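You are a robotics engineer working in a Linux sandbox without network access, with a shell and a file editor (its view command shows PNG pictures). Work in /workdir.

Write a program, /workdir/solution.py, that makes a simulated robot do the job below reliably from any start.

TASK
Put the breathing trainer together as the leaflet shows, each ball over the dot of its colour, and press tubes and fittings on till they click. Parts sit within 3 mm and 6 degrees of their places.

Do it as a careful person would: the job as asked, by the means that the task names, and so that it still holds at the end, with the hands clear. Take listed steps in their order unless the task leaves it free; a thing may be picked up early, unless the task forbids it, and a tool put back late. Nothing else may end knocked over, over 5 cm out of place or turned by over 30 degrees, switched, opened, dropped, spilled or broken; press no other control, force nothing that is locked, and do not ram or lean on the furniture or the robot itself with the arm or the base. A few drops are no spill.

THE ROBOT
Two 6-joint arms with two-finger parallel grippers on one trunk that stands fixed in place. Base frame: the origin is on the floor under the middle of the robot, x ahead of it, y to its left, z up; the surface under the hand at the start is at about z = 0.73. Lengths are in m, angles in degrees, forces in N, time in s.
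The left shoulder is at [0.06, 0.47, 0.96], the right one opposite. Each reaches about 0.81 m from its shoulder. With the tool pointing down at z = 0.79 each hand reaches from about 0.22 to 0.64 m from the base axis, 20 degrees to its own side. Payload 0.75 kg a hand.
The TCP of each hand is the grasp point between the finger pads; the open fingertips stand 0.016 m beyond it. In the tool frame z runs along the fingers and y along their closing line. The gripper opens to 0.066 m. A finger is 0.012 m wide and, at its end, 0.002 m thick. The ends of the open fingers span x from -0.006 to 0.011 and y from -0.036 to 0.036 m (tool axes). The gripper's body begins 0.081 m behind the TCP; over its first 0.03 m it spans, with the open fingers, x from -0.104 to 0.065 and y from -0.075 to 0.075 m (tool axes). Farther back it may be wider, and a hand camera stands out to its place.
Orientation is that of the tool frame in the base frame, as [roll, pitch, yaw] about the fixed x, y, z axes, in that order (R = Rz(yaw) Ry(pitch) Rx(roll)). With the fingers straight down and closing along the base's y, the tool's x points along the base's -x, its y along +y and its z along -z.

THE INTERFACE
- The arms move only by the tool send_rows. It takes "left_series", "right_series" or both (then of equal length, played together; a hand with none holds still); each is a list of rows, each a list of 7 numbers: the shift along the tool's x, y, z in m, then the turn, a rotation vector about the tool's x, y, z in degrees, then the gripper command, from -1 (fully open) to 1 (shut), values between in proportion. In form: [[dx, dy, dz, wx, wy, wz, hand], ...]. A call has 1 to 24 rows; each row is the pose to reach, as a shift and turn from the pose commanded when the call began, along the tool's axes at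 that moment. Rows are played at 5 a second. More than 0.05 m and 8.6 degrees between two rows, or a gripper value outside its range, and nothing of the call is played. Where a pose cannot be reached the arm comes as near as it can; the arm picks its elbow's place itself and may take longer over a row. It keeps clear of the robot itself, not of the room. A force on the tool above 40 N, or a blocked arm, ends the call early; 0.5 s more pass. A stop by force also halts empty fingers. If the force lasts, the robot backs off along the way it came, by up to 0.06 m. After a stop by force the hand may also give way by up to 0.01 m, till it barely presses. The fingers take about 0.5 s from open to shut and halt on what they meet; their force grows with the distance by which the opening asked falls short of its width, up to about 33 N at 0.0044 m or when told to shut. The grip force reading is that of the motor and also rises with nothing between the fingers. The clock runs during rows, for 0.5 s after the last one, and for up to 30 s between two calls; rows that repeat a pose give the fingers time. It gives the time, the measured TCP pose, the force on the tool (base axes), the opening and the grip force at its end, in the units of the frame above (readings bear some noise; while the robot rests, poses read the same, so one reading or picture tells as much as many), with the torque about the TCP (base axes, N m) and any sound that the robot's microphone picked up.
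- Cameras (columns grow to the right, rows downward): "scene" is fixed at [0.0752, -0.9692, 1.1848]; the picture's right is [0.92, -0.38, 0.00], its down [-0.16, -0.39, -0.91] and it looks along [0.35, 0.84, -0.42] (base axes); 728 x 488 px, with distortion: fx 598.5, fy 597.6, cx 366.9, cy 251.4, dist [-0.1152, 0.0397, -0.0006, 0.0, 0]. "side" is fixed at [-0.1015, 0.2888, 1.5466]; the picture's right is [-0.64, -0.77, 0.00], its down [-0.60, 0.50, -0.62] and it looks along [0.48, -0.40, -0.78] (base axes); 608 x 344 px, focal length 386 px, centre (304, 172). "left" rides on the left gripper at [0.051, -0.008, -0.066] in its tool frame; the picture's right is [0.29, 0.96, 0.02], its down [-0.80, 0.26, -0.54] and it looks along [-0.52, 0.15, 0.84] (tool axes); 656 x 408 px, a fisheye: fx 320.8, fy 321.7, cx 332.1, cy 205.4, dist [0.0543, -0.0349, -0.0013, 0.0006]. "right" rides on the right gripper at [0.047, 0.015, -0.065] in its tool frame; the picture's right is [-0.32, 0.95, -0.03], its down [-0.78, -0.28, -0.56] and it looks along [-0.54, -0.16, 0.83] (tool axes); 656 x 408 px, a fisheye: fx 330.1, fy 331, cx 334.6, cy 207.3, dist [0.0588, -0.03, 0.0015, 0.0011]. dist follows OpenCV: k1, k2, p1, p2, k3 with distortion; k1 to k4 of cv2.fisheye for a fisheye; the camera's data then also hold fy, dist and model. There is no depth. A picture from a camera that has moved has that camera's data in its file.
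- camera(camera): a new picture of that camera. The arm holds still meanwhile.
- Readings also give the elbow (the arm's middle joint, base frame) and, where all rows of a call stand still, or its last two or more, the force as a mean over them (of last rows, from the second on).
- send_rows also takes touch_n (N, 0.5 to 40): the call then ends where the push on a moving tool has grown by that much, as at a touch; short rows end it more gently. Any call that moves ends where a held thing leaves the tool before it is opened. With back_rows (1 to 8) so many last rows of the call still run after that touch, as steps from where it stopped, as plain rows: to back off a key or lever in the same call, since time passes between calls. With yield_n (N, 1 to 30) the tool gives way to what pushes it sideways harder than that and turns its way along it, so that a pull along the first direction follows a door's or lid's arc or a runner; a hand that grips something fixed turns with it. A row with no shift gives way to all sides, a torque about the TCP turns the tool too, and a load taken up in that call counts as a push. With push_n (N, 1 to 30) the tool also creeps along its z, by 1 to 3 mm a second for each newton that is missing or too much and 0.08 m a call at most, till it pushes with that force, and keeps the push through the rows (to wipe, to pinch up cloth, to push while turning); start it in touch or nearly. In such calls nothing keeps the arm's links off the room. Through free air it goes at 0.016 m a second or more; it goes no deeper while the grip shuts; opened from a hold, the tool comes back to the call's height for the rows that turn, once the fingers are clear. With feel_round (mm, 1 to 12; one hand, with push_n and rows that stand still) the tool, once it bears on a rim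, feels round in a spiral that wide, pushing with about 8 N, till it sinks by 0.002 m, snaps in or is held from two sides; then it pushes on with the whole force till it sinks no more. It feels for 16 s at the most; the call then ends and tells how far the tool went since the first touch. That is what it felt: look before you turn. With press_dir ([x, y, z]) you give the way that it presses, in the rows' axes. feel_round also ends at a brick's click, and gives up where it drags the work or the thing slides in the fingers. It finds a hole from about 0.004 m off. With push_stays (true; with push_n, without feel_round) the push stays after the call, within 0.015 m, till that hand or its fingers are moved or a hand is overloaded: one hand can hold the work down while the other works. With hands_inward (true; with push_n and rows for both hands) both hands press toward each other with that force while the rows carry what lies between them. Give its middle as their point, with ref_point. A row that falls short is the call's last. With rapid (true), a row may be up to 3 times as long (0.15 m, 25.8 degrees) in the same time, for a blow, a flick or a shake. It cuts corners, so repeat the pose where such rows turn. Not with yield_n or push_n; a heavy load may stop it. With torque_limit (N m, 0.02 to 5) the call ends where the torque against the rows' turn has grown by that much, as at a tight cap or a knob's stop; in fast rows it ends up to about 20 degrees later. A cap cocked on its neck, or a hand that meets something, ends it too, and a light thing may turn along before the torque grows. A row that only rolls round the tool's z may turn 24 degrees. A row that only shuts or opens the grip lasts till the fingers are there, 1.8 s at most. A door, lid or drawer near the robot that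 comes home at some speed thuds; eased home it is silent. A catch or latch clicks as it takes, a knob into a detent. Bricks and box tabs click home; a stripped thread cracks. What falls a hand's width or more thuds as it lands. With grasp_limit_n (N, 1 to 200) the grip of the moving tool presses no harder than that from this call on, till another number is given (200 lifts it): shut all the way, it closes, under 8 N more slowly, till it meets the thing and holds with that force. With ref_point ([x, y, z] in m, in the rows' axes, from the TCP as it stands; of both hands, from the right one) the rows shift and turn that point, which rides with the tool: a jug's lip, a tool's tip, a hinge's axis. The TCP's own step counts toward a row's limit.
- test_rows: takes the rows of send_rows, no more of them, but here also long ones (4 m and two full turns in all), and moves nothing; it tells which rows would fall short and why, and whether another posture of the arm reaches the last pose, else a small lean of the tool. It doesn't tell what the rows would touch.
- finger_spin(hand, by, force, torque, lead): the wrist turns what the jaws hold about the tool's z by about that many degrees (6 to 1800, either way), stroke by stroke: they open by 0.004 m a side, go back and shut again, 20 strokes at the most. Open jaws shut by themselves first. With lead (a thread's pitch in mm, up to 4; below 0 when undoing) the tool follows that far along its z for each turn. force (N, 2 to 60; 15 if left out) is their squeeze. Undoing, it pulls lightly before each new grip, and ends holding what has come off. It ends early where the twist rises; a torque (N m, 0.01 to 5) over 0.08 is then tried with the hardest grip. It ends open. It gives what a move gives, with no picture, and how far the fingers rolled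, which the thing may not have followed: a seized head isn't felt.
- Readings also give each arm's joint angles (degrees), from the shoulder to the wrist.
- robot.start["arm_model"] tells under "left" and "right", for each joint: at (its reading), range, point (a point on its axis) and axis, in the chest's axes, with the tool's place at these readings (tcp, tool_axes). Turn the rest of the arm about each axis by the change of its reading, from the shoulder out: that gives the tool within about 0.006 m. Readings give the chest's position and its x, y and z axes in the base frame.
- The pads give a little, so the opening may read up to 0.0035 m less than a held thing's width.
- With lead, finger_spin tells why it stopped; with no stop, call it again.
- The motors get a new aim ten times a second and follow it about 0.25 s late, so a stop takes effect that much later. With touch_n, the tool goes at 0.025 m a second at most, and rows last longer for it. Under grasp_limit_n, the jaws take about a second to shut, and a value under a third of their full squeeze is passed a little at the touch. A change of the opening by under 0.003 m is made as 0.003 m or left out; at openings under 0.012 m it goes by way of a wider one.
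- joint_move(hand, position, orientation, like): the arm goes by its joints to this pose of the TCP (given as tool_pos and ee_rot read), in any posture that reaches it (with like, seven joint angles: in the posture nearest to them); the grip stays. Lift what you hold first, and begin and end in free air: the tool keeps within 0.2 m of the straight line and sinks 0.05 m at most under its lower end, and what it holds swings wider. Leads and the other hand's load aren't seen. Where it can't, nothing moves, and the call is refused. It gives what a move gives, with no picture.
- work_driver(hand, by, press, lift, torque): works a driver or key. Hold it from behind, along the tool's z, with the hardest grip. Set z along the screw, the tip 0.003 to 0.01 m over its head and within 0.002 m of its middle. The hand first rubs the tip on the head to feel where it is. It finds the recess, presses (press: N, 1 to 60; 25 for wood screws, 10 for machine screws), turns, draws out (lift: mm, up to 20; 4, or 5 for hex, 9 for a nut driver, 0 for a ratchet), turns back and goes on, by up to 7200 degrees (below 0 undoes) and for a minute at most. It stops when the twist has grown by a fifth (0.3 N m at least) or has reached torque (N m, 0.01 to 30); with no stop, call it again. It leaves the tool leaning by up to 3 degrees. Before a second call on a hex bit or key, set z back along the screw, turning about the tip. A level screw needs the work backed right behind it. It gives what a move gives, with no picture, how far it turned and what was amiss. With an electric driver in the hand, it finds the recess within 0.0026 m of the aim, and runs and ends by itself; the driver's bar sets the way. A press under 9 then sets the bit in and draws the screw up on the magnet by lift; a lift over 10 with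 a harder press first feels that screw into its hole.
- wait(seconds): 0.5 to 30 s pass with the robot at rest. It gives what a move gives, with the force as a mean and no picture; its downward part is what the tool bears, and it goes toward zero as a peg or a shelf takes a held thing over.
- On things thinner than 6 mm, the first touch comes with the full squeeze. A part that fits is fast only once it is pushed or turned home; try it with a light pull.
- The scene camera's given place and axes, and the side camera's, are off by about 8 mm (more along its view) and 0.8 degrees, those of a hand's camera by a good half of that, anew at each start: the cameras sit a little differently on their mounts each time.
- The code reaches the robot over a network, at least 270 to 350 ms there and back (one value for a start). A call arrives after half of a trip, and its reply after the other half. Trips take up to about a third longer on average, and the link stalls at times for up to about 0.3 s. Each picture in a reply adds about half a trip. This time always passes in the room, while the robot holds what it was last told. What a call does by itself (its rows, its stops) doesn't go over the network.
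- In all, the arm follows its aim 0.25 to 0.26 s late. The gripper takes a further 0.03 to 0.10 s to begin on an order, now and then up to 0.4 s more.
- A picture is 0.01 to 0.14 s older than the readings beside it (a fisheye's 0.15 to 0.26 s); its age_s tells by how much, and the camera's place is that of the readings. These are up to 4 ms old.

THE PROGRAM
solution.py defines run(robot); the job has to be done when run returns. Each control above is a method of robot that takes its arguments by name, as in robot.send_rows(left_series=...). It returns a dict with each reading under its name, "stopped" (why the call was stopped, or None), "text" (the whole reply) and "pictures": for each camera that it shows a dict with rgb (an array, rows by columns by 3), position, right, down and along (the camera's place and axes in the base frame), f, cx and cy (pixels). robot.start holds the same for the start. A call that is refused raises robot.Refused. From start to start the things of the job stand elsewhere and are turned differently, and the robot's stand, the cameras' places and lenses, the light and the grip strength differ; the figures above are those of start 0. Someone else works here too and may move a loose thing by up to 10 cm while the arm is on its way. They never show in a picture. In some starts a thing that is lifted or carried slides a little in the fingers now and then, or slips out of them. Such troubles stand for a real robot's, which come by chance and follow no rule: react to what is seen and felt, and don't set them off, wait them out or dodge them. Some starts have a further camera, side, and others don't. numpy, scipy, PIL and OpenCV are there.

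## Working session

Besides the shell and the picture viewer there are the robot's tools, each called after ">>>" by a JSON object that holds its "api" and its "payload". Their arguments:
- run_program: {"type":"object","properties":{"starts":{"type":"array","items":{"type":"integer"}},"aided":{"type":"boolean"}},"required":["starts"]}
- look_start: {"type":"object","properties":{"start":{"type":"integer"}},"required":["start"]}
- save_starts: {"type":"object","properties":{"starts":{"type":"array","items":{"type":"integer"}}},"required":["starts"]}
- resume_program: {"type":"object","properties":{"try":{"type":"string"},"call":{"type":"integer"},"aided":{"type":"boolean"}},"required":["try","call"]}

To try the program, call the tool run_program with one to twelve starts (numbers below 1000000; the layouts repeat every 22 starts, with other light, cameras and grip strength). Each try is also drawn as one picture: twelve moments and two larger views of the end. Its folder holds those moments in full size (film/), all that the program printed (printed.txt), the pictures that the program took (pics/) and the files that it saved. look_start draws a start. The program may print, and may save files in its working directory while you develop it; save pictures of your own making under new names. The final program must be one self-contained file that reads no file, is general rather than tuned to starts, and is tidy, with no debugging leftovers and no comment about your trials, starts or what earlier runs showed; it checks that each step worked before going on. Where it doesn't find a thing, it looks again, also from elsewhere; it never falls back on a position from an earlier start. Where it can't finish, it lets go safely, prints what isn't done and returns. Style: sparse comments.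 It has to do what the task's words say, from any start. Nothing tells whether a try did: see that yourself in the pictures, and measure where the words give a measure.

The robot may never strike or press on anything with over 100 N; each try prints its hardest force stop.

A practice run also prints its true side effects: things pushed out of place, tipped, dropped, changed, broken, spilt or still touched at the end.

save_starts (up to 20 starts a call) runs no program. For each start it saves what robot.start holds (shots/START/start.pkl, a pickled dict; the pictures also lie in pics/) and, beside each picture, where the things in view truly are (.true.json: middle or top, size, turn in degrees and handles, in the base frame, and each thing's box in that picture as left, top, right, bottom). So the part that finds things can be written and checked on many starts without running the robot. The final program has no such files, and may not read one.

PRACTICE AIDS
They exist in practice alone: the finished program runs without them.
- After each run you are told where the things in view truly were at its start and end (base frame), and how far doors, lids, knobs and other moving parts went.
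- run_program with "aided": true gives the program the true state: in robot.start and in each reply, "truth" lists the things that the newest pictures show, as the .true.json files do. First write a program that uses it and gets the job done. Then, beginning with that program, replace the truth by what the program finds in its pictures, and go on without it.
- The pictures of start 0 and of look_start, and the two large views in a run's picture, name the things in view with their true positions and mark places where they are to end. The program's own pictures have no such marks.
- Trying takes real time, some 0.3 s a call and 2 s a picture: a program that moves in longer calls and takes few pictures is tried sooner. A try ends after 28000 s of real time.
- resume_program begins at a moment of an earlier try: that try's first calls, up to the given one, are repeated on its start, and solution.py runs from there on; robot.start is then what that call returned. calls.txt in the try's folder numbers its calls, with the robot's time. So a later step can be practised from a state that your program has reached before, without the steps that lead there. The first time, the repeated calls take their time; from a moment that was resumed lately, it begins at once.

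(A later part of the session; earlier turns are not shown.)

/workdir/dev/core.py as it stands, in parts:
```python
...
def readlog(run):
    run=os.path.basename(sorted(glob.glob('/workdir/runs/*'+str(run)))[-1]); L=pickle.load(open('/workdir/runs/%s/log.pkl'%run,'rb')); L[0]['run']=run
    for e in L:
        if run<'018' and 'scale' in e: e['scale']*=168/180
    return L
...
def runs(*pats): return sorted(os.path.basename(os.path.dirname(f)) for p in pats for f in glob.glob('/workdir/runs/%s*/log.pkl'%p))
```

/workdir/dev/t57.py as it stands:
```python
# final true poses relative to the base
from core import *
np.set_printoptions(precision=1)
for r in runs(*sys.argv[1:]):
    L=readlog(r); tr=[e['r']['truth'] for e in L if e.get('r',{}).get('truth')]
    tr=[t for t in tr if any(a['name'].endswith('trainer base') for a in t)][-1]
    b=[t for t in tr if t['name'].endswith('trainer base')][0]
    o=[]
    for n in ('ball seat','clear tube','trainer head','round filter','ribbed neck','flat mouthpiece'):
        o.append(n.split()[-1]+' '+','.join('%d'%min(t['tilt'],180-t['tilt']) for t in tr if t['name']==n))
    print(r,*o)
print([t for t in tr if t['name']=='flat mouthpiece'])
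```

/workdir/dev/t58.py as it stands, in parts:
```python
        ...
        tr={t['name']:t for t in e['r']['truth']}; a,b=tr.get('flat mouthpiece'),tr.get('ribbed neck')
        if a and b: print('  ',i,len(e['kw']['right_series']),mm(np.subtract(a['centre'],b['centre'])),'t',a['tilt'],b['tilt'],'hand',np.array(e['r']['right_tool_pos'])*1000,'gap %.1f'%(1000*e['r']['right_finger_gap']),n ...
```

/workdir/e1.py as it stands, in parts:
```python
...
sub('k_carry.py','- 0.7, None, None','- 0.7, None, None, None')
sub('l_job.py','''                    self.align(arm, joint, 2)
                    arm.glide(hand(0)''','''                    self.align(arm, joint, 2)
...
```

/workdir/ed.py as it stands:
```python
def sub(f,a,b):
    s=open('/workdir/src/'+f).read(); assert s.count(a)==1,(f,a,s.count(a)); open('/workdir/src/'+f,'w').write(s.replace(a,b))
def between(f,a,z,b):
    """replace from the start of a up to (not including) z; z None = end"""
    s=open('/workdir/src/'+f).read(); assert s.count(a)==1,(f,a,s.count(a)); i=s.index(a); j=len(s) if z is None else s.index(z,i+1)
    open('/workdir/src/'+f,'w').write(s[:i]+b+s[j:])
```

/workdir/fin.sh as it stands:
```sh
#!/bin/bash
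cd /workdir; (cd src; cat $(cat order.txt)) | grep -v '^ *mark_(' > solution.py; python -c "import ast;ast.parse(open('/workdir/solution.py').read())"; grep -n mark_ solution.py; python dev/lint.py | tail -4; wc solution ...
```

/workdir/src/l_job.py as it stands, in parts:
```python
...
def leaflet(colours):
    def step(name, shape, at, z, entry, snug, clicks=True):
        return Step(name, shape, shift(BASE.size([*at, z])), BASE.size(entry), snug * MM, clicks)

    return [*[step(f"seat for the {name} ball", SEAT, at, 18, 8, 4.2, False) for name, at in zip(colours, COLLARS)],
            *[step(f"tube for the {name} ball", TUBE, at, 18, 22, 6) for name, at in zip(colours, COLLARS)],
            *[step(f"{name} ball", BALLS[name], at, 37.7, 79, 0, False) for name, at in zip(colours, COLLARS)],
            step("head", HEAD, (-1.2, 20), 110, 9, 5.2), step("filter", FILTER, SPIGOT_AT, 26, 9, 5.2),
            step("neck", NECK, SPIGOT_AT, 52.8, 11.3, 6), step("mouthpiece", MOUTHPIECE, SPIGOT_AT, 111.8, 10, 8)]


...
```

>>> {"api": "run_program", "payload": {"starts": [320,321,322,323,324,325,326,327,328,329], "aided": true}}

```text
start 320: the program ran to its end; ended at 1083 s after 645 calls; force stops 0; side effects: none; picture: runs/032_start320/film.png
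truly, at the start (base frame, m): breathing trainer base middle [0.36, -0.169, 0.781], turned -102.0 degrees; ball seat middle [0.315, 0.183, 0.734], turned 63.0 degrees; red ball middle [0.241, -0.055, 0.741], turned -60.0 degrees; ball seat middle [0.384, 0.064, 0.74], turned -51.0 degrees; yellow ball middle [0.468, 0.112, 0.741], turned 170.0 degrees; ball seat middle [0.364, -0.018, 0.74], turned 38.0 degrees; green ball middle [0.371, 0.163, 0.735], turned -124.0 degrees; clear tube middle [0.328, 0.079, 0.746], turned -16.0 degrees; clear tube middle [0.441, 0.032, 0.778], turned 148.0 degrees; clear tube middle [0.552, 0.098, 0.74], turned -96.0 degrees; trainer head middle [0.413, -0.436, 0.741], turned 108.0 degrees; round filter middle [0.279, -0.426, 0.748], turned 37.0 degrees; ribbed neck middle [0.337, -0.449, 0.741], turned 163.0 degrees; flat mouthpiece middle [0.217, -0.411, 0.736], turned -62.0 degrees; white tube board middle [0.354, 0.036, 0.731], turned -92.0 degrees; grey fittings board middle [0.358, -0.418, 0.73], turned -99.0 degrees
truly, at the end (base frame, m): breathing trainer base middle [0.321, -0.154, 0.781], turned 18.0 degrees; ball seat middle [0.375, -0.115, 0.752], turned -175.0 degrees; red ball middle [0.291, -0.143, 0.772], turned -120.0 degrees; ball seat middle [0.333, -0.129, 0.752], turned 145.0 degrees; yellow ball middle [0.333, -0.129, 0.772], turned 161.0 degrees; ball seat middle [0.291, -0.143, 0.752], turned 101.0 degrees; green ball middle [0.375, -0.115, 0.772], turned 22.0 degrees; clear tube middle [0.291, -0.143, 0.79], turned -53.0 degrees; clear tube middle [0.333, -0.129, 0.79], turned 106.0 degrees; clear tube middle [0.375, -0.116, 0.79], turned 93.0 degrees; trainer head middle [0.315, -0.135, 0.842],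 turned 18.0 degrees; round filter middle [0.274, -0.198, 0.768], turned -125.0 degrees; ribbed neck middle [0.274, -0.198, 0.809], turned -9.0 degrees; flat mouthpiece middle [0.274, -0.197, 0.854], turned -162.0 degrees; filter cap middle [0.484, -0.637, 0.742], turned -129.0 degrees; felt filter middle [0.524, -0.588, 0.74], turned -129.0 degrees
The trainer is put together.

start 321: the program ran to its end; ended at 1143 s after 654 calls; force stops 0; side effects: none; picture: runs/032_start321/film.png
truly, at the start (base frame, m): breathing trainer base middle [0.439, -0.139, 0.783], turned 179.0 degrees; ball seat middle [0.553, 0.115, 0.744], turned 67.0 degrees; red ball middle [0.391, 0.118, 0.745], turned -146.0 degrees; ball seat middle [0.32, 0.19, 0.744], turned 96.0 degrees; yellow ball middle [0.545, 0.172, 0.745], turned -171.0 degrees; ball seat middle [0.385, 0.036, 0.744], turned -150.0 degrees; green ball middle [0.333, 0.077, 0.745], turned 46.0 degrees; clear tube middle [0.406, 0.204, 0.749], turned -65.0 degrees; clear tube middle [0.445, 0.119, 0.749], turned 25.0 degrees; clear tube middle [0.49, -0.068, 0.744], turned 68.0 degrees; trainer head middle [0.445, -0.466, 0.744], turned 51.0 degrees; round filter middle [0.237, -0.282, 0.748], turned 173.0 degrees; ribbed neck middle [0.334, -0.34, 0.744], turned -114.0 degrees; flat mouthpiece middle [0.376, -0.306, 0.742], turned 87.0 degrees; white tube board middle [0.43, 0.11, 0.734], turned -96.0 degrees; grey fittings board middle [0.374, -0.372, 0.734], turned -92.0 degrees
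truly, at the end (base frame, m): breathing trainer base middle [0.33, -0.088, 0.783], turned 49.0 degrees; ball seat middle [0.356, -0.029, 0.755], turned 53.0 degrees; red ball middle [0.3, -0.095, 0.775], turned 105.0 degrees; ball seat middle [0.328, -0.062, 0.755], turned -104.0 degrees; yellow ball middle [0.328, -0.062, 0.775], turned 59.0 degrees; ball seat middle [0.3, -0.095, 0.755], turned -11.0 degrees; green ball middle [0.356, -0.029, 0.775], turned -161.0 degrees; clear tube middle [0.3, -0.094, 0.792], turned 83.0 degrees; clear tube middle [0.328, -0.062, 0.792], turned 73.0 degrees; clear tube middle [0.356, -0.029, 0.792], turned 59.0 degrees; trainer head middle [0.316, -0.076, 0.843], turned 49.0 degrees; round filter middle [0.314, -0.148, 0.77], turned 133.0 degrees; ribbed neck middle [0.314, -0.148, 0.81], turned 176.0 degrees; flat mouthpiece middle [0.313, -0.148, 0.854], turned -132.0 degrees; felt filter middle [0.425, -0.64, 0.745], turned -79.0 degrees; jet cone middle [0.49, -0.628, 0.754], turned -79.0 degrees
The trainer is put together.

start 322: the program ran to its end; ended at 1078 s after 632 calls; force stops 0; side effects: none; picture: runs/032_start322/film.png
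truly, at the start (base frame, m): breathing trainer base middle [0.448, -0.027, 0.779], turned -85.0 degrees; ball seat middle [0.408, 0.247, 0.739], turned -129.0 degrees; red ball middle [0.284, 0.218, 0.734], turned 121.0 degrees; ball seat middle [0.443, 0.23, 0.739], turned -54.0 degrees; yellow ball middle [0.3, -0.001, 0.734], turned 179.0 degrees; ball seat middle [0.455, 0.092, 0.733], turned -57.0 degrees; green ball middle [0.309, 0.293, 0.74], turned -53.0 degrees; clear tube middle [0.45, 0.303, 0.744], turned -139.0 degrees; clear tube middle [0.528, 0.245, 0.745], turned 80.0 degrees; clear tube middle [0.542, 0.136, 0.745], turned 161.0 degrees; trainer head middle [0.465, -0.239, 0.74], turned -42.0 degrees; round filter middle [0.339, -0.352, 0.747], turned -94.0 degrees; ribbed neck middle [0.318, -0.214, 0.739], turned -63.0 degrees; flat mouthpiece middle [0.283, -0.144, 0.731], turned 121.0 degrees; white tube board middle [0.431, 0.211, 0.729], turned -90.0 degrees; grey fittings board middle [0.416, -0.266, 0.729], turned -85.0 degrees
truly, at the end (base frame, m): breathing trainer base middle [0.379, -0.041, 0.779], turned 40.0 degrees; ball seat middle [0.381, -0.015, 0.75], turned -42.0 degrees; red ball middle [0.347, -0.043, 0.771], turned 77.0 degrees; ball seat middle [0.347, -0.043, 0.75], turned 41.0 degrees; yellow ball middle [0.381, -0.015, 0.771], turned -67.0 degrees; ball seat middle [0.415, 0.014, 0.75], turned 13.0 degrees; green ball middle [0.415, 0.014, 0.771], turned -151.0 degrees; clear tube middle [0.348, -0.043, 0.788], turned 112.0 degrees; clear tube middle [0.381, -0.014, 0.788], turned 110.0 degrees; clear tube middle [0.415, 0.014, 0.788], turned 59.0 degrees; trainer head middle [0.367, -0.027, 0.84], turned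 40.0 degrees; round filter middle [0.353, -0.099, 0.766], turned -84.0 degrees; ribbed neck middle [0.353, -0.099, 0.807], turned -24.0 degrees; flat mouthpiece middle [0.353, -0.099, 0.852], turned -140.0 degrees; filter cap middle [0.559, -0.534, 0.743], turned -97.0 degrees; knurled air nozzle middle [0.55, -0.603, 0.744], turned -97.0 degrees
The trainer is put together.

start 323: the program ran to its end; ended at 1001 s after 588 calls; force stops 0; side effects: none; picture: runs/032_start323/film.png
truly, at the start (base frame, m): breathing trainer base middle [0.454, -0.053, 0.782], turned 48.0 degrees; ball seat middle [0.448, 0.288, 0.735], turned 137.0 degrees; red ball middle [0.328, 0.186, 0.742], turned 17.0 degrees; ball seat middle [0.466, 0.18, 0.741], turned 125.0 degrees; yellow ball middle [0.287, 0.06, 0.736], turned 107.0 degrees; ball seat middle [0.469, 0.104, 0.741], turned 109.0 degrees; green ball middle [0.33, 0.228, 0.742], turned 83.0 degrees; clear tube middle [0.509, 0.255, 0.746], turned -22.0 degrees; clear tube middle [0.423, 0.225, 0.747], turned -63.0 degrees; clear tube middle [0.587, 0.167, 0.745], turned -99.0 degrees; trainer head middle [0.448, -0.382, 0.742], turned 95.0 degrees; round filter middle [0.306, -0.421, 0.749], turned -127.0 degrees; ribbed neck middle [0.333, -0.212, 0.739], turned 89.0 degrees; flat mouthpiece middle [0.384, -0.355, 0.739], turned 0.0 degrees; white tube board middle [0.443, 0.166, 0.731], turned -90.0 degrees; muslin cloth middle [0.571, 0.4, 0.747], its own corners [[0.592, 0.408, 0.725], [0.554, 0.29, 0.725], [0.64, 0.348, 0.725], [0.574, 0.526, 0.725]], 25% lying open
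truly, at the end (base frame, m): breathing trainer base middle [0.37, -0.037, 0.782], turned 29.0 degrees; ball seat middle [0.339, -0.032, 0.753], turned -44.0 degrees; red ball middle [0.339, -0.032, 0.773], turned 69.0 degrees; ball seat middle [0.378, -0.01, 0.753], turned 168.0 degrees; yellow ball middle [0.378, -0.01, 0.773], turned 59.0 degrees; ball seat middle [0.417, 0.011, 0.753], turned -179.0 degrees; green ball middle [0.417, 0.011, 0.773], turned -167.0 degrees; clear tube middle [0.378, -0.01, 0.791], turned 70.0 degrees; clear tube middle [0.417, 0.011, 0.791], turned 70.0 degrees; clear tube middle [0.339, -0.032, 0.791], turned 55.0 degrees; trainer head middle [0.361, -0.02, 0.843], turned 29.0 degrees; round filter middle [0.333, -0.088, 0.768], turned 110.0 degrees; ribbed neck middle [0.333, -0.088, 0.81], turned -33.0 degrees; flat mouthpiece middle [0.332, -0.088, 0.855], turned -152.0 degrees; felt filter middle [0.535, -0.582, 0.74], turned -45.0 degrees; jet cone middle [0.578, -0.539, 0.749], turned -45.0 degrees
The trainer is put together.

start 324: the program ran to its end; ended at 1034 s after 608 calls; force stops 0; side effects: none; picture: runs/032_start324/film.png
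truly, at the start (base frame, m): breathing trainer base middle [0.406, 0.023, 0.794], turned -170.0 degrees; ball seat middle [0.39, 0.23, 0.754], turned -144.0 degrees; red ball middle [0.498, 0.34, 0.754], turned -35.0 degrees; ball seat middle [0.287, 0.317, 0.752], turned 106.0 degrees; yellow ball middle [0.295, 0.133, 0.749], turned -174.0 degrees; ball seat middle [0.481, 0.138, 0.748], turned -70.0 degrees; green ball middle [0.281, 0.235, 0.749], turned 169.0 degrees; clear tube middle [0.386, 0.302, 0.759], turned -119.0 degrees; clear tube middle [0.554, 0.264, 0.759], turned -152.0 degrees; clear tube middle [0.577, 0.157, 0.754], turned -40.0 degrees; trainer head middle [0.526, -0.201, 0.754], turned -87.0 degrees; round filter middle [0.468, -0.187, 0.761], turned 2.0 degrees; ribbed neck middle [0.453, -0.329, 0.753], turned -17.0 degrees; flat mouthpiece middle [0.457, -0.263, 0.752], turned 31.0 degrees; white tube board middle [0.431, 0.247, 0.744], turned -84.0 degrees; grey fittings board middle [0.479, -0.218, 0.743], turned -75.0 degrees
truly, at the end (base frame, m): breathing trainer base middle [0.341, -0.035, 0.794], turned 69.0 degrees; ball seat middle [0.33, -0.011, 0.765], turned -30.0 degrees; red ball middle [0.314, -0.051, 0.785], turned 21.0 degrees; ball seat middle [0.346, 0.031, 0.765], turned -36.0 degrees; yellow ball middle [0.33, -0.011, 0.785], turned 97.0 degrees; ball seat middle [0.314, -0.051, 0.765], turned -133.0 degrees; green ball middle [0.346, 0.031, 0.785], turned 50.0 degrees; clear tube middle [0.33, -0.01, 0.803], turned 43.0 degrees; clear tube middle [0.314, -0.051, 0.803], turned 88.0 degrees; clear tube middle [0.346, 0.031, 0.803], turned 54.0 degrees; trainer head middle [0.323, -0.028, 0.855], turned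 68.0 degrees; round filter middle [0.345, -0.098, 0.781], turned -5.0 degrees; ribbed neck middle [0.345, -0.098, 0.822], turned -26.0 degrees; flat mouthpiece middle [0.345, -0.098, 0.867], turned 70.0 degrees; muslin cloth middle [0.539, 0.492, 0.759], its own corners [[0.559, 0.502, 0.738], [0.535, 0.381, 0.738], [0.613, 0.448, 0.738], [0.528, 0.617, 0.738]], 25% lying open; filter cap middle [0.655, -0.514, 0.756], turned -86.0 degrees
The trainer is put together.

start 325: the program ran to its end; ended at 1082 s after 663 calls; force stops 0; side effects: none; picture: runs/032_start325/film.png
truly, at the start (base frame, m): breathing trainer base middle [0.529, -0.038, 0.795], turned -19.0 degrees; ball seat middle [0.487, 0.332, 0.748], turned 9.0 degrees; red ball middle [0.568, 0.302, 0.755], turned -60.0 degrees; ball seat middle [0.429, 0.175, 0.754], turned -20.0 degrees; yellow ball middle [0.391, 0.119, 0.755], turned -58.0 degrees; ball seat middle [0.483, 0.097, 0.748], turned 38.0 degrees; green ball middle [0.452, 0.241, 0.755], turned -116.0 degrees; clear tube middle [0.325, 0.377, 0.754], turned -91.0 degrees; clear tube middle [0.345, 0.243, 0.76], turned 85.0 degrees; clear tube middle [0.623, 0.289, 0.754], turned 2.0 degrees; trainer head middle [0.544, -0.355, 0.754], turned 62.0 degrees; round filter middle [0.502, -0.231, 0.762], turned 175.0 degrees; ribbed neck middle [0.391, -0.304, 0.754], turned 142.0 degrees; flat mouthpiece middle [0.338, -0.266, 0.747], turned 130.0 degrees; white tube board middle [0.452, 0.209, 0.744], turned -85.0 degrees; muslin cloth middle [0.563, 0.452, 0.759], its own corners [[0.583, 0.462, 0.737], [0.558, 0.341, 0.737], [0.637, 0.408, 0.737], [0.554, 0.578, 0.737]], 25% lying open
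truly, at the end (base frame, m): breathing trainer base middle [0.39, -0.01, 0.795], turned 50.0 degrees; ball seat middle [0.387, 0.018, 0.766], turned 177.0 degrees; red ball middle [0.359, -0.017, 0.786], turned -120.0 degrees; ball seat middle [0.359, -0.017, 0.766], turned 12.0 degrees; yellow ball middle [0.387, 0.018, 0.786], turned -151.0 degrees; ball seat middle [0.417, 0.053, 0.766], turned 73.0 degrees; green ball middle [0.417, 0.053, 0.786], turned 103.0 degrees; clear tube middle [0.387, 0.018, 0.804], turned -167.0 degrees; clear tube middle [0.358, -0.017, 0.804], turned 40.0 degrees; clear tube middle [0.417, 0.053, 0.804], turned 124.0 degrees; trainer head middle [0.375, 0.003, 0.858], turned 50.0 degrees; round filter middle [0.373, -0.073, 0.782], turned -136.0 degrees; ribbed neck middle [0.373, -0.073, 0.824], turned -24.0 degrees; flat mouthpiece middle [0.373, -0.073, 0.87], turned -130.0 degrees; muslin cloth middle [0.563, 0.452, 0.759], its own corners [[0.583, 0.462, 0.737], [0.558, 0.341, 0.737], [0.637, 0.408, 0.737], [0.554, 0.578, 0.737]], 25% lying open; knurled air nozzle middle [0.619, -0.453, 0.756], turned -134.0 degrees
The trainer is put together.

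start 326: the program ran to its end; ended at 1054 s after 631 calls; force stops 0; side effects: none; picture: runs/032_start326/film.png
truly, at the start (base frame, m): breathing trainer base middle [0.511, -0.045, 0.796], turned 159.0 degrees; ball seat middle [0.349, 0.236, 0.756], turned -78.0 degrees; red ball middle [0.254, 0.295, 0.751], turned -139.0 degrees; ball seat middle [0.287, 0.246, 0.756], turned -151.0 degrees; yellow ball middle [0.345, 0.086, 0.751], turned -31.0 degrees; ball seat middle [0.435, 0.167, 0.756], turned -93.0 degrees; green ball middle [0.38, 0.303, 0.757], turned -36.0 degrees; clear tube middle [0.534, 0.295, 0.762], turned 148.0 degrees; clear tube middle [0.399, 0.202, 0.762], turned -60.0 degrees; clear tube middle [0.573, 0.099, 0.756], turned -42.0 degrees; trainer head middle [0.535, -0.319, 0.757], turned -42.0 degrees; round filter middle [0.345, -0.163, 0.758], turned 5.0 degrees; ribbed neck middle [0.367, -0.312, 0.756], turned -98.0 degrees; flat mouthpiece middle [0.338, -0.383, 0.748], turned 111.0 degrees; white tube board middle [0.415, 0.22, 0.746], turned -86.0 degrees; grey fittings board middle [0.477, -0.257, 0.746], turned -81.0 degrees
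truly, at the end (base frame, m): breathing trainer base middle [0.393, 0.004, 0.796], turned 58.0 degrees; ball seat middle [0.41, 0.069, 0.767], turned 160.0 degrees; red ball middle [0.364, -0.007, 0.788], turned -50.0 degrees; ball seat middle [0.364, -0.007, 0.767], turned 13.0 degrees; yellow ball middle [0.387, 0.03, 0.788], turned -15.0 degrees; ball seat middle [0.387, 0.03, 0.767], turned 70.0 degrees; green ball middle [0.41, 0.069, 0.788], turned -174.0 degrees; clear tube middle [0.387, 0.03, 0.805], turned 96.0 degrees; clear tube middle [0.363, -0.008, 0.805], turned 66.0 degrees; clear tube middle [0.41, 0.068, 0.805], turned -132.0 degrees; trainer head middle [0.377, 0.014, 0.858], turned 59.0 degrees; round filter middle [0.386, -0.06, 0.783], turned 168.0 degrees; ribbed neck middle [0.386, -0.06, 0.824], turned -54.0 degrees; flat mouthpiece middle [0.386, -0.06, 0.869], turned 57.0 degrees; muslin cloth middle [0.511, 0.461, 0.761], its own corners [[0.531, 0.472, 0.74], [0.51, 0.35, 0.74], [0.587, 0.419, 0.74], [0.498, 0.586, 0.74]], 25% lying open; felt filter middle [0.539, -0.493, 0.756], turned -75.0 degrees
The trainer is put together.

start 327: the program ran to its end; ended at 981 s after 582 calls; force stops 0; side effects: none; picture: runs/032_start327/film.png
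truly, at the start (base frame, m): breathing trainer base middle [0.446, -0.083, 0.791], turned 11.0 degrees; ball seat middle [0.318, 0.256, 0.745], turned -56.0 degrees; red ball middle [0.308, 0.136, 0.746], turned 92.0 degrees; ball seat middle [0.414, 0.254, 0.745], turned 43.0 degrees; yellow ball middle [0.296, 0.029, 0.746], turned 72.0 degrees; ball seat middle [0.432, 0.05, 0.751], turned 148.0 degrees; green ball middle [0.471, 0.155, 0.752], turned -157.0 degrees; clear tube middle [0.555, 0.174, 0.788], turned 34.0 degrees; clear tube middle [0.545, 0.112, 0.788], turned -48.0 degrees; clear tube middle [0.661, 0.215, 0.751], turned -124.0 degrees; trainer head middle [0.482, -0.38, 0.752], turned 46.0 degrees; round filter middle [0.43, -0.268, 0.758], turned -30.0 degrees; ribbed neck middle [0.276, -0.217, 0.745], turned 20.0 degrees; flat mouthpiece middle [0.296, -0.441, 0.743], turned -108.0 degrees; white tube board middle [0.46, 0.127, 0.741], turned -100.0 degrees; grey fittings board middle [0.436, -0.328, 0.741], turned -92.0 degrees
truly, at the end (base frame, m): breathing trainer base middle [0.356, -0.062, 0.791], turned 31.0 degrees; ball seat middle [0.325, -0.059, 0.762], turned 152.0 degrees; red ball middle [0.325, -0.059, 0.782], turned 132.0 degrees; ball seat middle [0.362, -0.036, 0.762], turned -122.0 degrees; yellow ball middle [0.362, -0.036, 0.782], turned -66.0 degrees; ball seat middle [0.4, -0.014, 0.762], turned -166.0 degrees; green ball middle [0.4, -0.014, 0.782], turned 121.0 degrees; clear tube middle [0.325, -0.058, 0.8], turned -42.0 degrees; clear tube middle [0.363, -0.036, 0.8], turned -108.0 degrees; clear tube middle [0.4, -0.014, 0.8], turned -27.0 degrees; trainer head middle [0.346, -0.046, 0.851], turned 31.0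 degrees; round filter middle [0.32, -0.115, 0.778], turned 90.0 degrees; ribbed neck middle [0.32, -0.115, 0.818], turned -119.0 degrees; flat mouthpiece middle [0.32, -0.114, 0.863], turned -150.0 degrees; filter cap middle [0.505, -0.595, 0.753], turned -92.0 degrees; felt filter middle [0.507, -0.533, 0.751], turned -92.0 degrees
The trainer is put together.

start 328: the program ran to its end; ended at 1045 s after 618 calls; force stops 0; side effects: none; picture: runs/032_start328/film.png
truly, at the start (base frame, m): breathing trainer base middle [0.486, -0.052, 0.783], turned -127.0 degrees; ball seat middle [0.266, 0.306, 0.738], turned -131.0 degrees; red ball middle [0.303, 0.2, 0.744], turned 53.0 degrees; ball seat middle [0.36, 0.192, 0.743], turned -156.0 degrees; yellow ball middle [0.326, 0.153, 0.744], turned 149.0 degrees; ball seat middle [0.469, 0.109, 0.743], turned -124.0 degrees; green ball middle [0.331, 0.301, 0.739], turned 125.0 degrees; clear tube middle [0.523, 0.244, 0.749], turned -179.0 degrees; clear tube middle [0.389, 0.298, 0.747], turned 37.0 degrees; clear tube middle [0.589, 0.254, 0.743], turned -122.0 degrees; trainer head middle [0.481, -0.279, 0.744], turned 91.0 degrees; round filter middle [0.322, -0.389, 0.751], turned -104.0 degrees; ribbed neck middle [0.316, -0.334, 0.744], turned 102.0 degrees; flat mouthpiece middle [0.271, -0.254, 0.736], turned -174.0 degrees; grey fittings board middle [0.425, -0.302, 0.733], turned -77.0 degrees; white tube board middle [0.414, 0.188, 0.734], turned -86.0 degrees
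truly, at the end (base frame, m): breathing trainer base middle [0.346, -0.049, 0.783], turned 20.0 degrees; ball seat middle [0.398, -0.01, 0.755], turned -20.0 degrees; red ball middle [0.316, -0.04, 0.774], turned -131.0 degrees; ball seat middle [0.357, -0.025, 0.755], turned 179.0 degrees; yellow ball middle [0.357, -0.025, 0.774], turned 31.0 degrees; ball seat middle [0.316, -0.04, 0.755], turned -148.0 degrees; green ball middle [0.398, -0.01, 0.774], turned 56.0 degrees; clear tube middle [0.357, -0.025, 0.792], turned 71.0 degrees; clear tube middle [0.316, -0.04, 0.792], turned 39.0 degrees; clear tube middle [0.398, -0.01, 0.792], turned 64.0 degrees; trainer head middle [0.339, -0.031, 0.843], turned 20.0 degrees; round filter middle [0.302, -0.093, 0.77], turned 95.0 degrees; ribbed neck middle [0.302, -0.093, 0.81], turned -90.0 degrees; flat mouthpiece middle [0.302, -0.093, 0.855], turned -161.0 degrees; muslin cloth middle [0.536, 0.441, 0.749], its own corners [[0.557, 0.451, 0.728], [0.528, 0.33, 0.728], [0.609, 0.394, 0.728], [0.531, 0.567, 0.728]], 25% lying open; filter cap middle [0.578, -0.524, 0.748], turned -87.0 degrees
The trainer is put together.

start 329: the program ran to its end; ended at 1077 s after 633 calls; force stops 1, the hardest at 40 N; side effects: none; picture: runs/032_start329/film.png
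truly, at the start (base frame, m): breathing trainer base middle [0.495, -0.021, 0.779], turned 92.0 degrees; ball seat middle [0.34, 0.283, 0.739], turned -153.0 degrees; red ball middle [0.39, 0.147, 0.74], turned -142.0 degrees; ball seat middle [0.448, 0.272, 0.739], turned 39.0 degrees; yellow ball middle [0.402, 0.24, 0.74], turned 98.0 degrees; ball seat middle [0.398, 0.04, 0.733], turned 84.0 degrees; green ball middle [0.503, 0.344, 0.734], turned 125.0 degrees; clear tube middle [0.378, 0.341, 0.742], turned 148.0 degrees; clear tube middle [0.651, 0.161, 0.739], turned -59.0 degrees; clear tube middle [0.546, 0.106, 0.744], turned 79.0 degrees; trainer head middle [0.501, -0.246, 0.74], turned 76.0 degrees; round filter middle [0.311, -0.216, 0.747], turned 6.0 degrees; ribbed neck middle [0.29, -0.337, 0.734], turned 168.0 degrees; flat mouthpiece middle [0.406, -0.257, 0.737], turned 80.0 degrees; white tube board middle [0.452, 0.212, 0.729], turned -99.0 degrees; grey fittings board middle [0.428, -0.238, 0.729], turned -99.0 degrees
truly, at the end (base frame, m): breathing trainer base middle [0.452, -0.022, 0.779], turned 41.0 degrees; ball seat middle [0.455, 0.005, 0.75], turned 115.0 degrees; red ball middle [0.421, -0.024, 0.77], turned 39.0 degrees; ball seat middle [0.421, -0.024, 0.75], turned -83.0 degrees; yellow ball middle [0.455, 0.005, 0.77], turned -63.0 degrees; ball seat middle [0.488, 0.034, 0.75], turned 169.0 degrees; green ball middle [0.488, 0.034, 0.77], turned -76.0 degrees; clear tube middle [0.421, -0.024, 0.788], turned 104.0 degrees; clear tube middle [0.488, 0.034, 0.788], turned 34.0 degrees; clear tube middle [0.454, 0.005, 0.788], turned 112.0 degrees; trainer head middle [0.44, -0.007, 0.839], turned 41.0 degrees; round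 filter middle [0.426, -0.079, 0.766], turned 16.0 degrees; ribbed neck middle [0.426, -0.079, 0.807], turned -64.0 degrees; flat mouthpiece middle [0.427, -0.079, 0.851], turned -139.0 degrees; filter cap middle [0.461, -0.544, 0.741], turned -95.0 degrees; felt filter middle [0.466, -0.482, 0.738], turned -95.0 degrees
The trainer is put together.
```

```bash
cd /workdir; cd dev; for s in 320 321 322 323 324 325 326 327 328 329; do echo == $s; python rep.py 032_start$s stuck,aside | grep -v "as much as was asked" | cut -c1-200; done; python t57.py 032 | cut -c1-100 | head -10
```

```text
== 320
110 STOPPED stopped in row 21 (right hand): the held thing left the tool; the commanded pose is now th
111 note the part slipped out of the fingers
503 REFUSED it found no way there; nothing moved
851 aside 1.8
== 321
387 stuck 0 TUBE [ 2.5 -1.5 10.2] lean 70
762 attempt neck 1 the part is no longer there ['fetch', 'pick', 'sight_part']
== 322
382 stuck 0 TUBE [ 1.  -0.7 21.5] lean 71
822 aside 1.6
== 323
== 324
161 attempt seat for the red ball 1 the base is no longer there ['insert', 'approach', 'align']
345 stuck 0 TUBE [ 2.7 -0.7 21.7] lean 72
== 325
818 aside 2.1
830 attempt mouthpiece 1 the place is out of reach with this grip ['insert', 'approach']
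== 326
426 aside 1.2
== 327
== 328
811 aside 1.7
== 329
422 aside 1.5
584 STOPPED stopped in row 1 (left hand): the force on the tool passed its limit at 40 N (the readings
032_start320 seat 0,0,0 tube 0,0,0 head 0 filter 0 neck 0 mouthpiece 1
032_start321 seat 0,0,0 tube 0,0,0 head 0 filter 0 neck 0 mouthpiece 1
032_start322 seat 0,0,0 tube 0,0,0 head 0 filter 0 neck 0 mouthpiece 0
032_start323 seat 0,0,0 tube 0,0,0 head 0 filter 0 neck 0 mouthpiece 2
032_start324 seat 0,0,0 tube 0,0,0 head 0 filter 0 neck 0 mouthpiece 1
032_start325 seat 0,0,0 tube 0,0,0 head 0 filter 0 neck 0 mouthpiece 1
032_start326 seat 0,0,0 tube 0,0,0 head 0 filter 0 neck 0 mouthpiece 0
032_start327 seat 0,0,0 tube 0,0,0 head 0 filter 0 neck 0 mouthpiece 1
032_start328 seat 0,0,0 tube 0,0,0 head 0 filter 0 neck 0 mouthpiece 1
032_start329 seat 0,0,0 tube 0,0,0 head 0 filter 0 neck 0 mouthpiece 1
```

```bash
cd /workdir/dev; python rep.py 032_start329 marks,truth,calls 555 596 | cut -c1-220; python rep.py 032_start320 marks,truth 95 175 | cut -c1-200 | head -60
```

```text
557 sight l yellow 0.57 32.0 [-0.4  0.2 -0.8] [-0. -0.  0.] yellow(407,229,737) t0 y0
558    send_rows l (408,228,766) gap 38.9 [-0.5 -0.3  1.9] 
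559    send_rows l (407,227,748) gap 38.9 [-3.   2.9  1.3] 
560 down [-0.3  0.9 -0.8] lean 20
561    send_rows l (407,227,748) gap 21.1 [-3.3  1.4  1.7] 
562 shut 21.1
563   TRUTH send_rows yellow(410,225,780) t82 y48
563    send_rows l (408,226,788) gap 21.1 [ 1.2 -2.  -2.8] 
566 held l yellow 0.44 0.44 [ 0.3  0.1 -2.7] [0.  0.1 0. ] 
567   TRUTH send_rows yellow(451,101,903) t68 y-3
567    send_rows l (453,104,911) gap 21.1 [ 1.2 -1.5 -2.7] 
568    joint_move l (453,104,911) gap 21.1 [ 1.3 -2.3 -2.3] 
569   TRUTH send_rows yellow(454,6,888) t83 y-108
569    send_rows l (456,5,897) gap 21.1 [-0.4  1.4  0. ] 
570    joint_move l (455,6,896) gap 21.1 [-4.5  4.8 -0.7] 
573 held l yellow 0.37 0.34 [ 0.6 -0.1 -1.1] [-0.  -0.1 -0. ] 
574 base l BASE 0.64 361.0 [-0.6  0.4  0. ] [ 0.   0.2 -0.2] 
575 joint l yellow [-0.  -0.   0.1] [ 0. -0. -0.] 8/19
576   TRUTH send_rows yellow(452,6,860) t82 y-106
576    send_rows l (454,6,869) gap 21.1 [-1.8  2.   1.4] 
579 held l yellow 0.34 0.33 [-0.2 -0.   0.6] [-0.  -0.7 -0. ] 
580 base l BASE 0.59 454.0 [ 0.2  0.1 -0.1] [-0.  -0.1  0. ] 
581 joint l yellow [ 0.2 -0.4 -0.4] [0.1 0.  0. ] 10/19
582   TRUTH send_rows yellow(453,7,845) t82 y-107
582    send_rows l (455,7,854) gap 21.1 [ 1.7 -1.2  1.7] 
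583 let 0 yellow [ 0.1  1.  -1.8] lean 20
584   TRUTH send_rows yellow(455,6,770) t24 y-63
584    send_rows l (455,6,856) gap 27.3 [ 1.2 -1.5 -0.4] 
584 STOPPED stopped in row 1 (left hand): the force on the tool passed its limit at 40 N (the readings
585    send_rows l (455,4,934) gap 35.2 [ 3.2 -2.5 -1.3] 
588 base l BASE 0.60 167.0 [0.2 0.8 0.4] [ 0.1 -0.1 -0.1] 
589 home l yellow 0.00 [0. 0. 0.] [0. 0. 0.] [0. 0. 0.] 
590    joint_move l (410,40,886) gap 35.2 [ 3.9 -5.7 -0.8] 
591    send_rows l (409,42,884) gap 66.0 [ 1.8 -3.  -1.7] 
594 base l BASE 0.65 412.0 [ 0.   0.7 -0.1] [ 0.1 -0.  -0.1] 
595 home l yellow 0.00 [5.  4.9 4.2] [0. 0. 0.] [-0.  0. -0.] 
596 attempt green ball 0 None 
95 sight r BASE 0.79 364.0 [0.1 0.  0.2] [ 0. -0.  0.] BASE(362,-169,784) t0 y-102
100 sight r BASE 0.76 310.0 [ 0.2 -0.1  0.4] [ 0.  -0.1 -0. ] BASE(362,-169,784) t0 y-102
103 down [0.3 0.7 0.1] lean 0
105 shut 20.8
106   TRUTH send_rows base(360,-169,819) t0 y-103
109 held r BASE 0.51 0.51 [ 1.1  0.1 -1.6] [-0.2  0.2  0.1] 
110   TRUTH send_rows base(309,-161,781) t0 y14
110 STOPPED stopped in row 21 (right hand): the held thing left the tool; the commanded pose is now th
111 note the part slipped out of the fingers
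117 base r BASE 0.74 386.0 [-10.3 -10.3  -0.1] [-0.  -0.1 -5.4] 
118 base r BASE 0.74 386.0 [-2.3 -2.3 -0.1] [-0.  -0.  -0.7] 
119 base r BASE 0.50 331.0 [-0.5 -1.2 -0.6] [-0.   0.  -0.7] 
120 base r BASE 0.24 372.0 [ 2.2  1.3 -1. ] [-0.  -0.  -0.9] 
121 survey BASE(310,-161,783) t0 y14 table 0.7273 scale 0.963
122 shift 3.4 2.5 BASE(320,-150,784) t0 y20
126 sight r BASE 0.77 367.0 [ 0.1  0.3 -0. ] [-0.   0.1  0. ] BASE(310,-160,783) t0 y14
131 sight r BASE 0.69 223.0 [-0.  -0.4 -0.1] [-0. -0.  0.] BASE(310,-161,783) t0 y14
134 down [-0.9 -0.5 -1.6] lean 0
136 shut 20.8
137   TRUTH send_rows base(308,-161,821) t0 y15
140 held r BASE 0.56 0.56 [-0.3 -0.5 -0.2] [ 0.   0.1 -0.5] 
141   TRUTH send_rows base(317,-150,815) t0 y20
145 held r BASE 0.59 0.58 [ 0.1  0.  -0.1] [-0.  -0.1 -0. ] 
146   TRUTH send_rows base(318,-152,792) t0 y20
147   TRUTH send_rows base(317,-151,781) t0 y20
154 base r BASE 0.72 375.0 [-1.6 -2.5 -0.2] [-0.1 -0.1  0.2] 
155 base r BASE 0.72 375.0 [-2.6 -0.5 -0.1] [-0.1 -0.1 -0.1] 
156 base r BASE 0.46 341.0 [ 0.5 -0.5 -0.7] [-0.  -0.  -0.3] 
157 base r BASE 0.41 383.0 [-2.5 -0.2 -0.7] [-0.  -0.   0.1] 
158 attempt seat for the red ball 0 None 
159 choose 0.4
163 sight r SEAT 0.48 78.0 [ 0.2 -0.2  0.8] [-0.3  0.1 -0. ] SEAT(366,-19,743) t0 y0
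168 sight r SEAT 0.58 78.0 [ 0.2 -0.3  0.9] [-0.2 -0.1  0. ] SEAT(367,-19,744) t0 y0
171 down [-0.2  0.1 -0.2] lean 10
172   TRUTH send_rows tube(331,78,746) t90 y-17
173 shut 24.8
174   TRUTH send_rows seat(365,-17,782) t0 y38
```

```bash
cd /workdir && cat > e_.py <<'E'
from ed import *
sub('l_job.py','37.7, 79, 0, False','37.7, 81.5, 0, False')
E
python e_.py; cd dev; cat > t63.py <<'E'
from core import *
for r in runs('018','019','02','03'):
    try: L=readlog(r)
    except Exception as e: continue
    out=[]; name='base'; n=0
    for i,e in enumerate(L):
        if e['n']=='mark' and e['what']=='attempt': name=e['name']
        if e['n']=='mark' and e['what']=='shut': n+=1
        if 'left the tool' in str(e.get('r',{}).get('stopped')): out.append('SLIP %s grip%d t%d z%.0f'%(name,n,e['r']['t'],1000*min(e['r'][s+'_tool_pos'][2] for s in('left','right'))))
        if e['n']=='mark' and e['what']=='attempt' and 'no longer' in str(e['problem']): out.append('%s:%s'%(name.replace(' for the','').replace(' ball',''),str(e['problem'])[4:8]))
    if len(L)>500: print(r,out)
E
python t63.py
```

```text
018_start220 ['green:part', 'green:part', 'green:part', 'green:part', 'green:part', 'green:part']
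018_start221 ['tube yellow:part']
018_start222 []
018_start223 ['SLIP seat for the red ball grip2 t213 z794', 'tube red:part', 'tube red:part', 'tube red:part', 'tube red:part', 'tube red:part']
018_start224 ['SLIP tube for the yellow ball grip6 t529 z814']
018_start225 []
019_start226 []
019_start227 []
019_start228 []
019_start229 []
019_start230 []
019_start232 []
019_start233 []
019_start234 ['filter:part', 'mouthpiece:base']
019_start235 []
019_start236 ['tube yellow:base']
019_start237 []
020_start238 ['SLIP tube for the yellow ball grip6 t403 z818']
020_start240 ['SLIP base grip1 t131 z872', 'seat green:part']
020_start241 []
020_start243 ['SLIP tube for the green ball grip6 t515 z802']
020_start244 []
020_start246 []
020_start247 ['tube yellow:base', 'tube yellow:base', 'tube yellow:part']
020_start250 []
022_start239 []
022_start242 ['filter:part']
022_start245 ['SLIP base grip1 t168 z944', 'mouthpiece:part']
022_start248 []
022_start249 ['tube red:part', 'tube green:part', 'filter:part']
022_start251 []
022_start252 []
022_start253 []
022_start254 []
022_start255 ['SLIP tube for the yellow ball grip6 t404 z800']
024_start243 ['seat green:part', 'seat green:part', 'filter:part', 'filter:part', 'filter:part', 'filter:part']
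024_start246 ['SLIP base grip1 t164 z879', 'seat yellow:part', 'seat yellow:part']
024_start251 ['seat green:part', 'seat green:part', 'seat green:part', 'seat green:part', 'seat green:part']
024_start257 ['seat yellow:part', 'seat green:part', 'seat green:part', 'seat green:part', 'seat green:part']
025_start253 []
025_start256 ['tube green:part', 'tube green:part']
025_start258 []
025_start259 ['seat yellow:part']
025_start260 ['tube green:part', 'neck:part']
025_start262 []
025_start263 []
025_start265 []
025_start266 ['SLIP tube for the yellow ball grip6 t421 z790', 'neck:part']
025_start268 []
026_start256 []
026_start259 ['mouthpiece:base']
026_start261 ['SLIP seat for the red ball grip2 t211 z809']
026_start262 []
026_start264 []
026_start267 []
026_start269 ['SLIP base grip1 t164 z888']
026_start270 ['tube red:part']
026_start272 []
026_start279 []
028_start271 []
028_start273 []
028_start274 []
028_start275 []
028_start276 []
028_start277 []
028_start278 ['seat red:part']
028_start280 []
028_start284 []
028_start294 []
030_start301 ['tube red:part']
030_start303 []
030_start309 ['SLIP tube for the yellow ball grip5 t371 z794', 'SLIP tube for the yellow ball grip6 t446 z795', 'green:part', 'green:part', 'green:part', 'neck:part']
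031_start310 ['seat red:part']
031_start311 ['seat green:part']
031_start312 ['seat yellow:part']
031_start313 ['tube red:part', 'SLIP tube for the green ball grip7 t551 z887']
031_start314 []
031_start315 []
031_start316 ['seat yellow:part']
031_start317 []
031_start318 ['tube red:part', 'SLIP tube for the red ball grip5 t425 z810']
031_start319 []
032_start320 ['SLIP base grip1 t166 z865']
032_start321 ['neck:part']
032_start322 []
032_start323 []
032_start324 ['seat red:base']
032_start325 []
032_start326 []
032_start327 []
032_start328 []
032_start329 []
```

```bash
cd /workdir && cp -r src src_old12 && ./fin.sh && wc solution.py && grep -n "mark_\|truth\|open(\"\|pickle\|print(" solution.py; sed -n 1,90p solution.py; cat src/f_calib.py; awk 'length>135' solution.py | wc -l; grep -n "#" solution.py | cut -c1-170
```

```text
unused local fetch shape
unused globals {'run', 'LABEL', '_', 'DOT'}
unused attrs set()
unknown attrs {'_replace', 'grip', 'entry', 'shape', 'snug', 'thing', 'cost', 'STEPS', 'name', 'CORNERS', 'home'}
  2127  13982 107343 solution.py
12
  2127  13982 107343 solution.py
2120:        print("The trainer is put together.")
2123:        print(f"Not done: {', '.join(left)} ({problem}).")
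"""Assembles the three-ball breathing trainer with two arms and their hand cameras."""
import contextlib
import copy
import functools
import itertools
from collections import namedtuple

import cv2
import numpy as np
from numpy.linalg import inv, norm
from scipy.linalg import block_diag
from scipy.ndimage import maximum_filter
from scipy.optimize import least_squares
from scipy.spatial import ConvexHull
from scipy.spatial.transform import Rotation

MM = 0.001
DEG = np.pi / 180
EX, _, EZ = np.eye(3)


class Trouble(Exception):
    """A step failed in a way that a fresh attempt may cure."""


# ---------------------------------------------------------------- geometry

def unit(v):
    return v / (norm(v, axis=-1, keepdims=True) + 1e-12)


def wrap(a):
    return (a + np.pi) % (2 * np.pi) - np.pi


def frame(R, p=0.0):
    T = np.zeros(np.shape(R)[:-2] + (4, 4))
    T[..., :3, :3], T[..., :3, 3], T[..., 3, 3] = R, p, 1
    return T


def shift(*p):
    p = np.array(p[0] if len(p) == 1 else p, float)
    return frame(np.broadcast_to(np.eye(3), p.shape[:-1] + (3, 3)), p)


def turn(axis, angle):
    i, j = (axis + 1) % 3, (axis + 2) % 3
    T = shift(np.zeros(np.shape(angle) + (3,)))
    T[..., i, i] = T[..., j, j] = np.cos(angle)
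    T[..., j, i], T[..., i, j] = np.sin(angle), -np.sin(angle)
    return T


def from_twist(x):
    return frame(cv2.Rodrigues(np.array(x[3:6], float))[0], x[:3])


def to_twist(T):
    return np.concatenate([T[..., :3, 3], Rotation.from_matrix(T[..., :3, :3]).as_rotvec()], -1)


def apply(T, P):
    return P @ np.swapaxes(T[..., :3, :3], -1, -2) + (T[..., None, :3, 3] if T.ndim > 2 else T[:3, 3])


def along(p, z, x=None):
    """Frame at p whose z axis is z and whose x axis is as near to x as can be."""
    z = unit(np.array(z, float))
    x = np.eye(3)[np.abs(z).argmin()] if x is None else x
    y = unit(np.cross(z, x))
    return frame(np.stack([np.cross(y, z), y, z], -1), p)


def raised(T, height):
    return shift(0, 0, height) @ T


def yaw_of(T):
    return np.arctan2(T[..., 1, 0], T[..., 0, 0])


def angle_between(a, b):
    return np.arccos(np.clip((unit(a) * unit(b)).sum(-1), -1, 1))


# ---------------------------------------------------------------- kinematics

UPPER, FORE, HAND = np.array([0.0596, 0, 0.30]), 0.30, 0.20
JOINT_LOW = np.array([-175, -104, 2, -175, -105, -175]) * DEG

# ---------------------------------------------------------------- calibration

class Fingers(Shape):
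    """The three straight edges of each fingertip's silhouette, with the fingers open."""
    CORNERS = np.array([[11.4, 15.5, -32.3], [5, 0.55, 0.8], [-4.8, 0, -0.7], [-21.5, 4.6, -47.3]])

    def __init__(self, gap):
        self.gap, self.height = gap, 0

    def lines(self, eye):
        for side in (1, -1):
            Q = (self.CORNERS + [0, self.gap / 2 / MM, 0]) * [1, side, 1]
            for a, b, n, margin in zip(Q, Q[1:], (14, 6, 16), (0.07, 0.25, 0.07)):
                P = a + (b - a) * np.linspace(margin, 1 - margin, n)[:, None]
                yield P, unit(b - a), P - Q.mean(0), -BRIGHT / 4

    def edges(self, eye):
        P, m, contrast, _ = self.raw_edges(eye / MM)
        return P * MM, m, contrast


def find_eye(arm, views):
    """Places the camera against the fingertips, from the brightest of several pictures at each pixel."""
    view = views[0].riding(fingers_hide=False)
    view.rgb = np.max([v.rgb for v in views], 0)
    shape = Fingers(view.gap)
    moves = nudges(np.zeros(3), *[(12 * MM, 2 * MM)] * 3, None, None, None)
    T = moves[rate([view], shape, np.eye(4), moves, blur=5.0).argmax()]
    fit = Fit([view], shape, T, [6 * MM] * 3 + [0.4 * DEG] * 3, (8, 6, 4, 3, 2, 2), prior=np.eye(4))
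    if fit.score > 0.3:
        arm.eye = inv(fit.T) @ arm.eye
    return fit


ARM_SPREAD = np.r_[np.array([0.5, 0.7, 0.7, 1.5, 1.5, 1.5]) * DEG, np.array([1e-3, 0.04, 0.1, 0.3, 0.3, 1e-3]) * DEG,
                   [2 * MM] * 3, [0.2 * DEG] * 3, [2 * MM] * 3, [0.3 * DEG] * 3]


def adjust(arms, sightings, epochs):
    """Joint errors, table height and size that make the base stand still within each epoch."""
    _, first, epochs = np.unique(epochs, return_index=True, return_inverse=True)
    seen = np.array([s.seen for s in sightings])
    places = [s.view.T @ s.seen for s in sightings]
    x0 = np.r_[np.zeros(24 * len(arms)), 0.73, 0.965,
               np.ravel([(*places[i][:2, 3], yaw_of(places[i])) for i in first])]
    q = np.array([s.view.q for s in sightings])
    owner = np.array([arms.index(s.view.arm) for s in sightings])
    weights = np.array([s.weights for s in sightings])
    n = 24 * len(arms)

    def errors(x):
        cameras = np.zeros_like(seen)
        for k, arm in enumerate(arms):
            arm.calibrate(x[24 * k:24 * k + 24] * ARM_SPREAD)
            cameras[owner == k] = arm.pose(q[owner == k]) @ arm.eye
        spots = x[n + 2:].reshape(-1, 3)[epochs]
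        expected = inv(cameras) @ shift(np.c_[spots[:, :2], np.full(len(spots), x[n])]) @ turn(2, spots[:, 2])
        miss = np.c_[expected[:, :3, 3] / x[n + 1] - seen[:, :3, 3], to_twist(expected @ inv(seen))[:, 3:]]
        return np.einsum("nij,nj->ni", weights, miss)

    def residuals(x):
        e = errors(x)
        size = (e ** 2).sum(1, keepdims=True) + 1e-9
        return np.r_[(e * np.sqrt(25 * np.log1p(size / 25) / size)).ravel(), x[:n], (x[n] - 0.73) / 0.01, (x[n + 1] - 0.965) / 0.04]

    solution = least_squares(residuals, x0, x_scale="jac", max_nfev=25)
    return 2 * solution.cost, solution.x, norm(errors(solution.x), axis=1)


def calibrate(arms, sightings):
    """Calibrates the arms, allowing for the base having been pushed between two pictures; gives the table's height."""
    epochs = np.array([s.epoch for s in sightings])
    best = adjust(arms, sightings, epochs)
    if (best[2] > 6).sum() > 1 or best[2][-1] > 6:
        jumps = norm(np.diff([(s.view.T @ s.seen)[:2, 3] for s in sightings], axis=0), axis=1) * (np.diff(epochs) == 0)
        for k in np.argsort(-jumps)[:4]:
            split = epochs + (np.arange(len(epochs)) > k)
            trial = adjust(arms, sightings, split)
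            if trial[0] + 30 < best[0]:
                best = (trial[0] + 30, *trial[1:])
                for s, epoch in zip(sightings, split):
                    s.epoch = epoch
    x = best[1]
    for k, arm in enumerate(arms):
        arm.calibrate(x[24 * k:24 * k + 24] * ARM_SPREAD)
    table, Shape.scale = x[24 * len(arms):][:2]
    return table, shift(*x[-3:-1], table) @ turn(2, x[-1])


class Sighting:
    """The base at unit size in one camera's frame, and how far to trust that."""

    def __init__(self, view, fit):
        self.view, self.T, self.epoch = view, fit.T, 0
        self.seen = inv(view.T) @ fit.T
        self.seen[:3, 3] /= Shape.scale
        lever = np.eye(6)
        lever[:3, 3:] = np.cross(np.eye(3), fit.T[:3, 3] - BASE.middle(fit.T)).T
        A = np.kron(np.eye(2), view.T[:3, :3].T) @ lever
        spread = A @ inv(fit.information + np.eye(6)) @ A.T + np.diag(np.square([0.5 * MM] * 3 + [0.12 * DEG] * 3))
        self.weights = np.linalg.cholesky(inv(spread)).T


def sight_base(view, table):
    """The bare base's fit in one view, or None."""
    starts = scan([view], BASE, shift(0, 0, table), ((0.22, 0.66), (-0.36, 0.2)), np.arange(0, 360, 5) * DEG, 2,
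                  table + BASE.size(PLATE), 3 * MM)
    fits = [Fit([view], BASE, T, [20 * MM] * 3 + [5 * DEG] * 3, (9, 6, 4, 3, 2, 2)) for T in starts]
    return max((f for f in fits if f.score > 0.5 and f.support > 70), key=lambda f: f.support, default=None)


def base_sightings(views, table):
    return [Sighting(view, fit) for view, fit in ((view, sight_base(view, table)) for view in views) if fit]
1
26:# ---------------------------------------------------------------- geometry
87:# ---------------------------------------------------------------- kinematics
144:# ---------------------------------------------------------------- one arm
146:# For each joint, in degrees: sag per N m, play, play per N m, bias, and the error of the reckoned command.
369:# ---------------------------------------------------------------- shapes
371:# Weights on log RGB that grow from outside an edge to inside it; zero stands for any contrast.
593:# Where a part is gripped: its axis, the heights along it, how far the fingertips pass it, and its width there.
599:# ---------------------------------------------------------------- pictures
601:# A finger's extent in x and y at some distances behind its tip, in mm.
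694:# ---------------------------------------------------------------- fitting shapes to edges
843:# ---------------------------------------------------------------- calibration
958:# ---------------------------------------------------------------- finding the loose parts
1146:# ---------------------------------------------------------------- planning
1298:# ---------------------------------------------------------------- moving and looking
1382:# ---------------------------------------------------------------- finding and measuring
1511:            held = held @ turn(2, np.arctan2(-held[1, 0], held[1, 1]))  # only its flat sides are so close together
1655:# ---------------------------------------------------------------- picking up and putting down
1806:            arm.held = shape, held @ turn(2, np.arctan2(held[1, 1], held[1, 0]))  # if askew, it will roll flat by itself
1903:# ---------------------------------------------------------------- the job
1905:# A part's place on the base, the heights above it at which the part meets the trainer and is surely on, and if it clicks.
1908:# Where to try a part, along and across the arm's reach; a hand that bears down slides outward.
```

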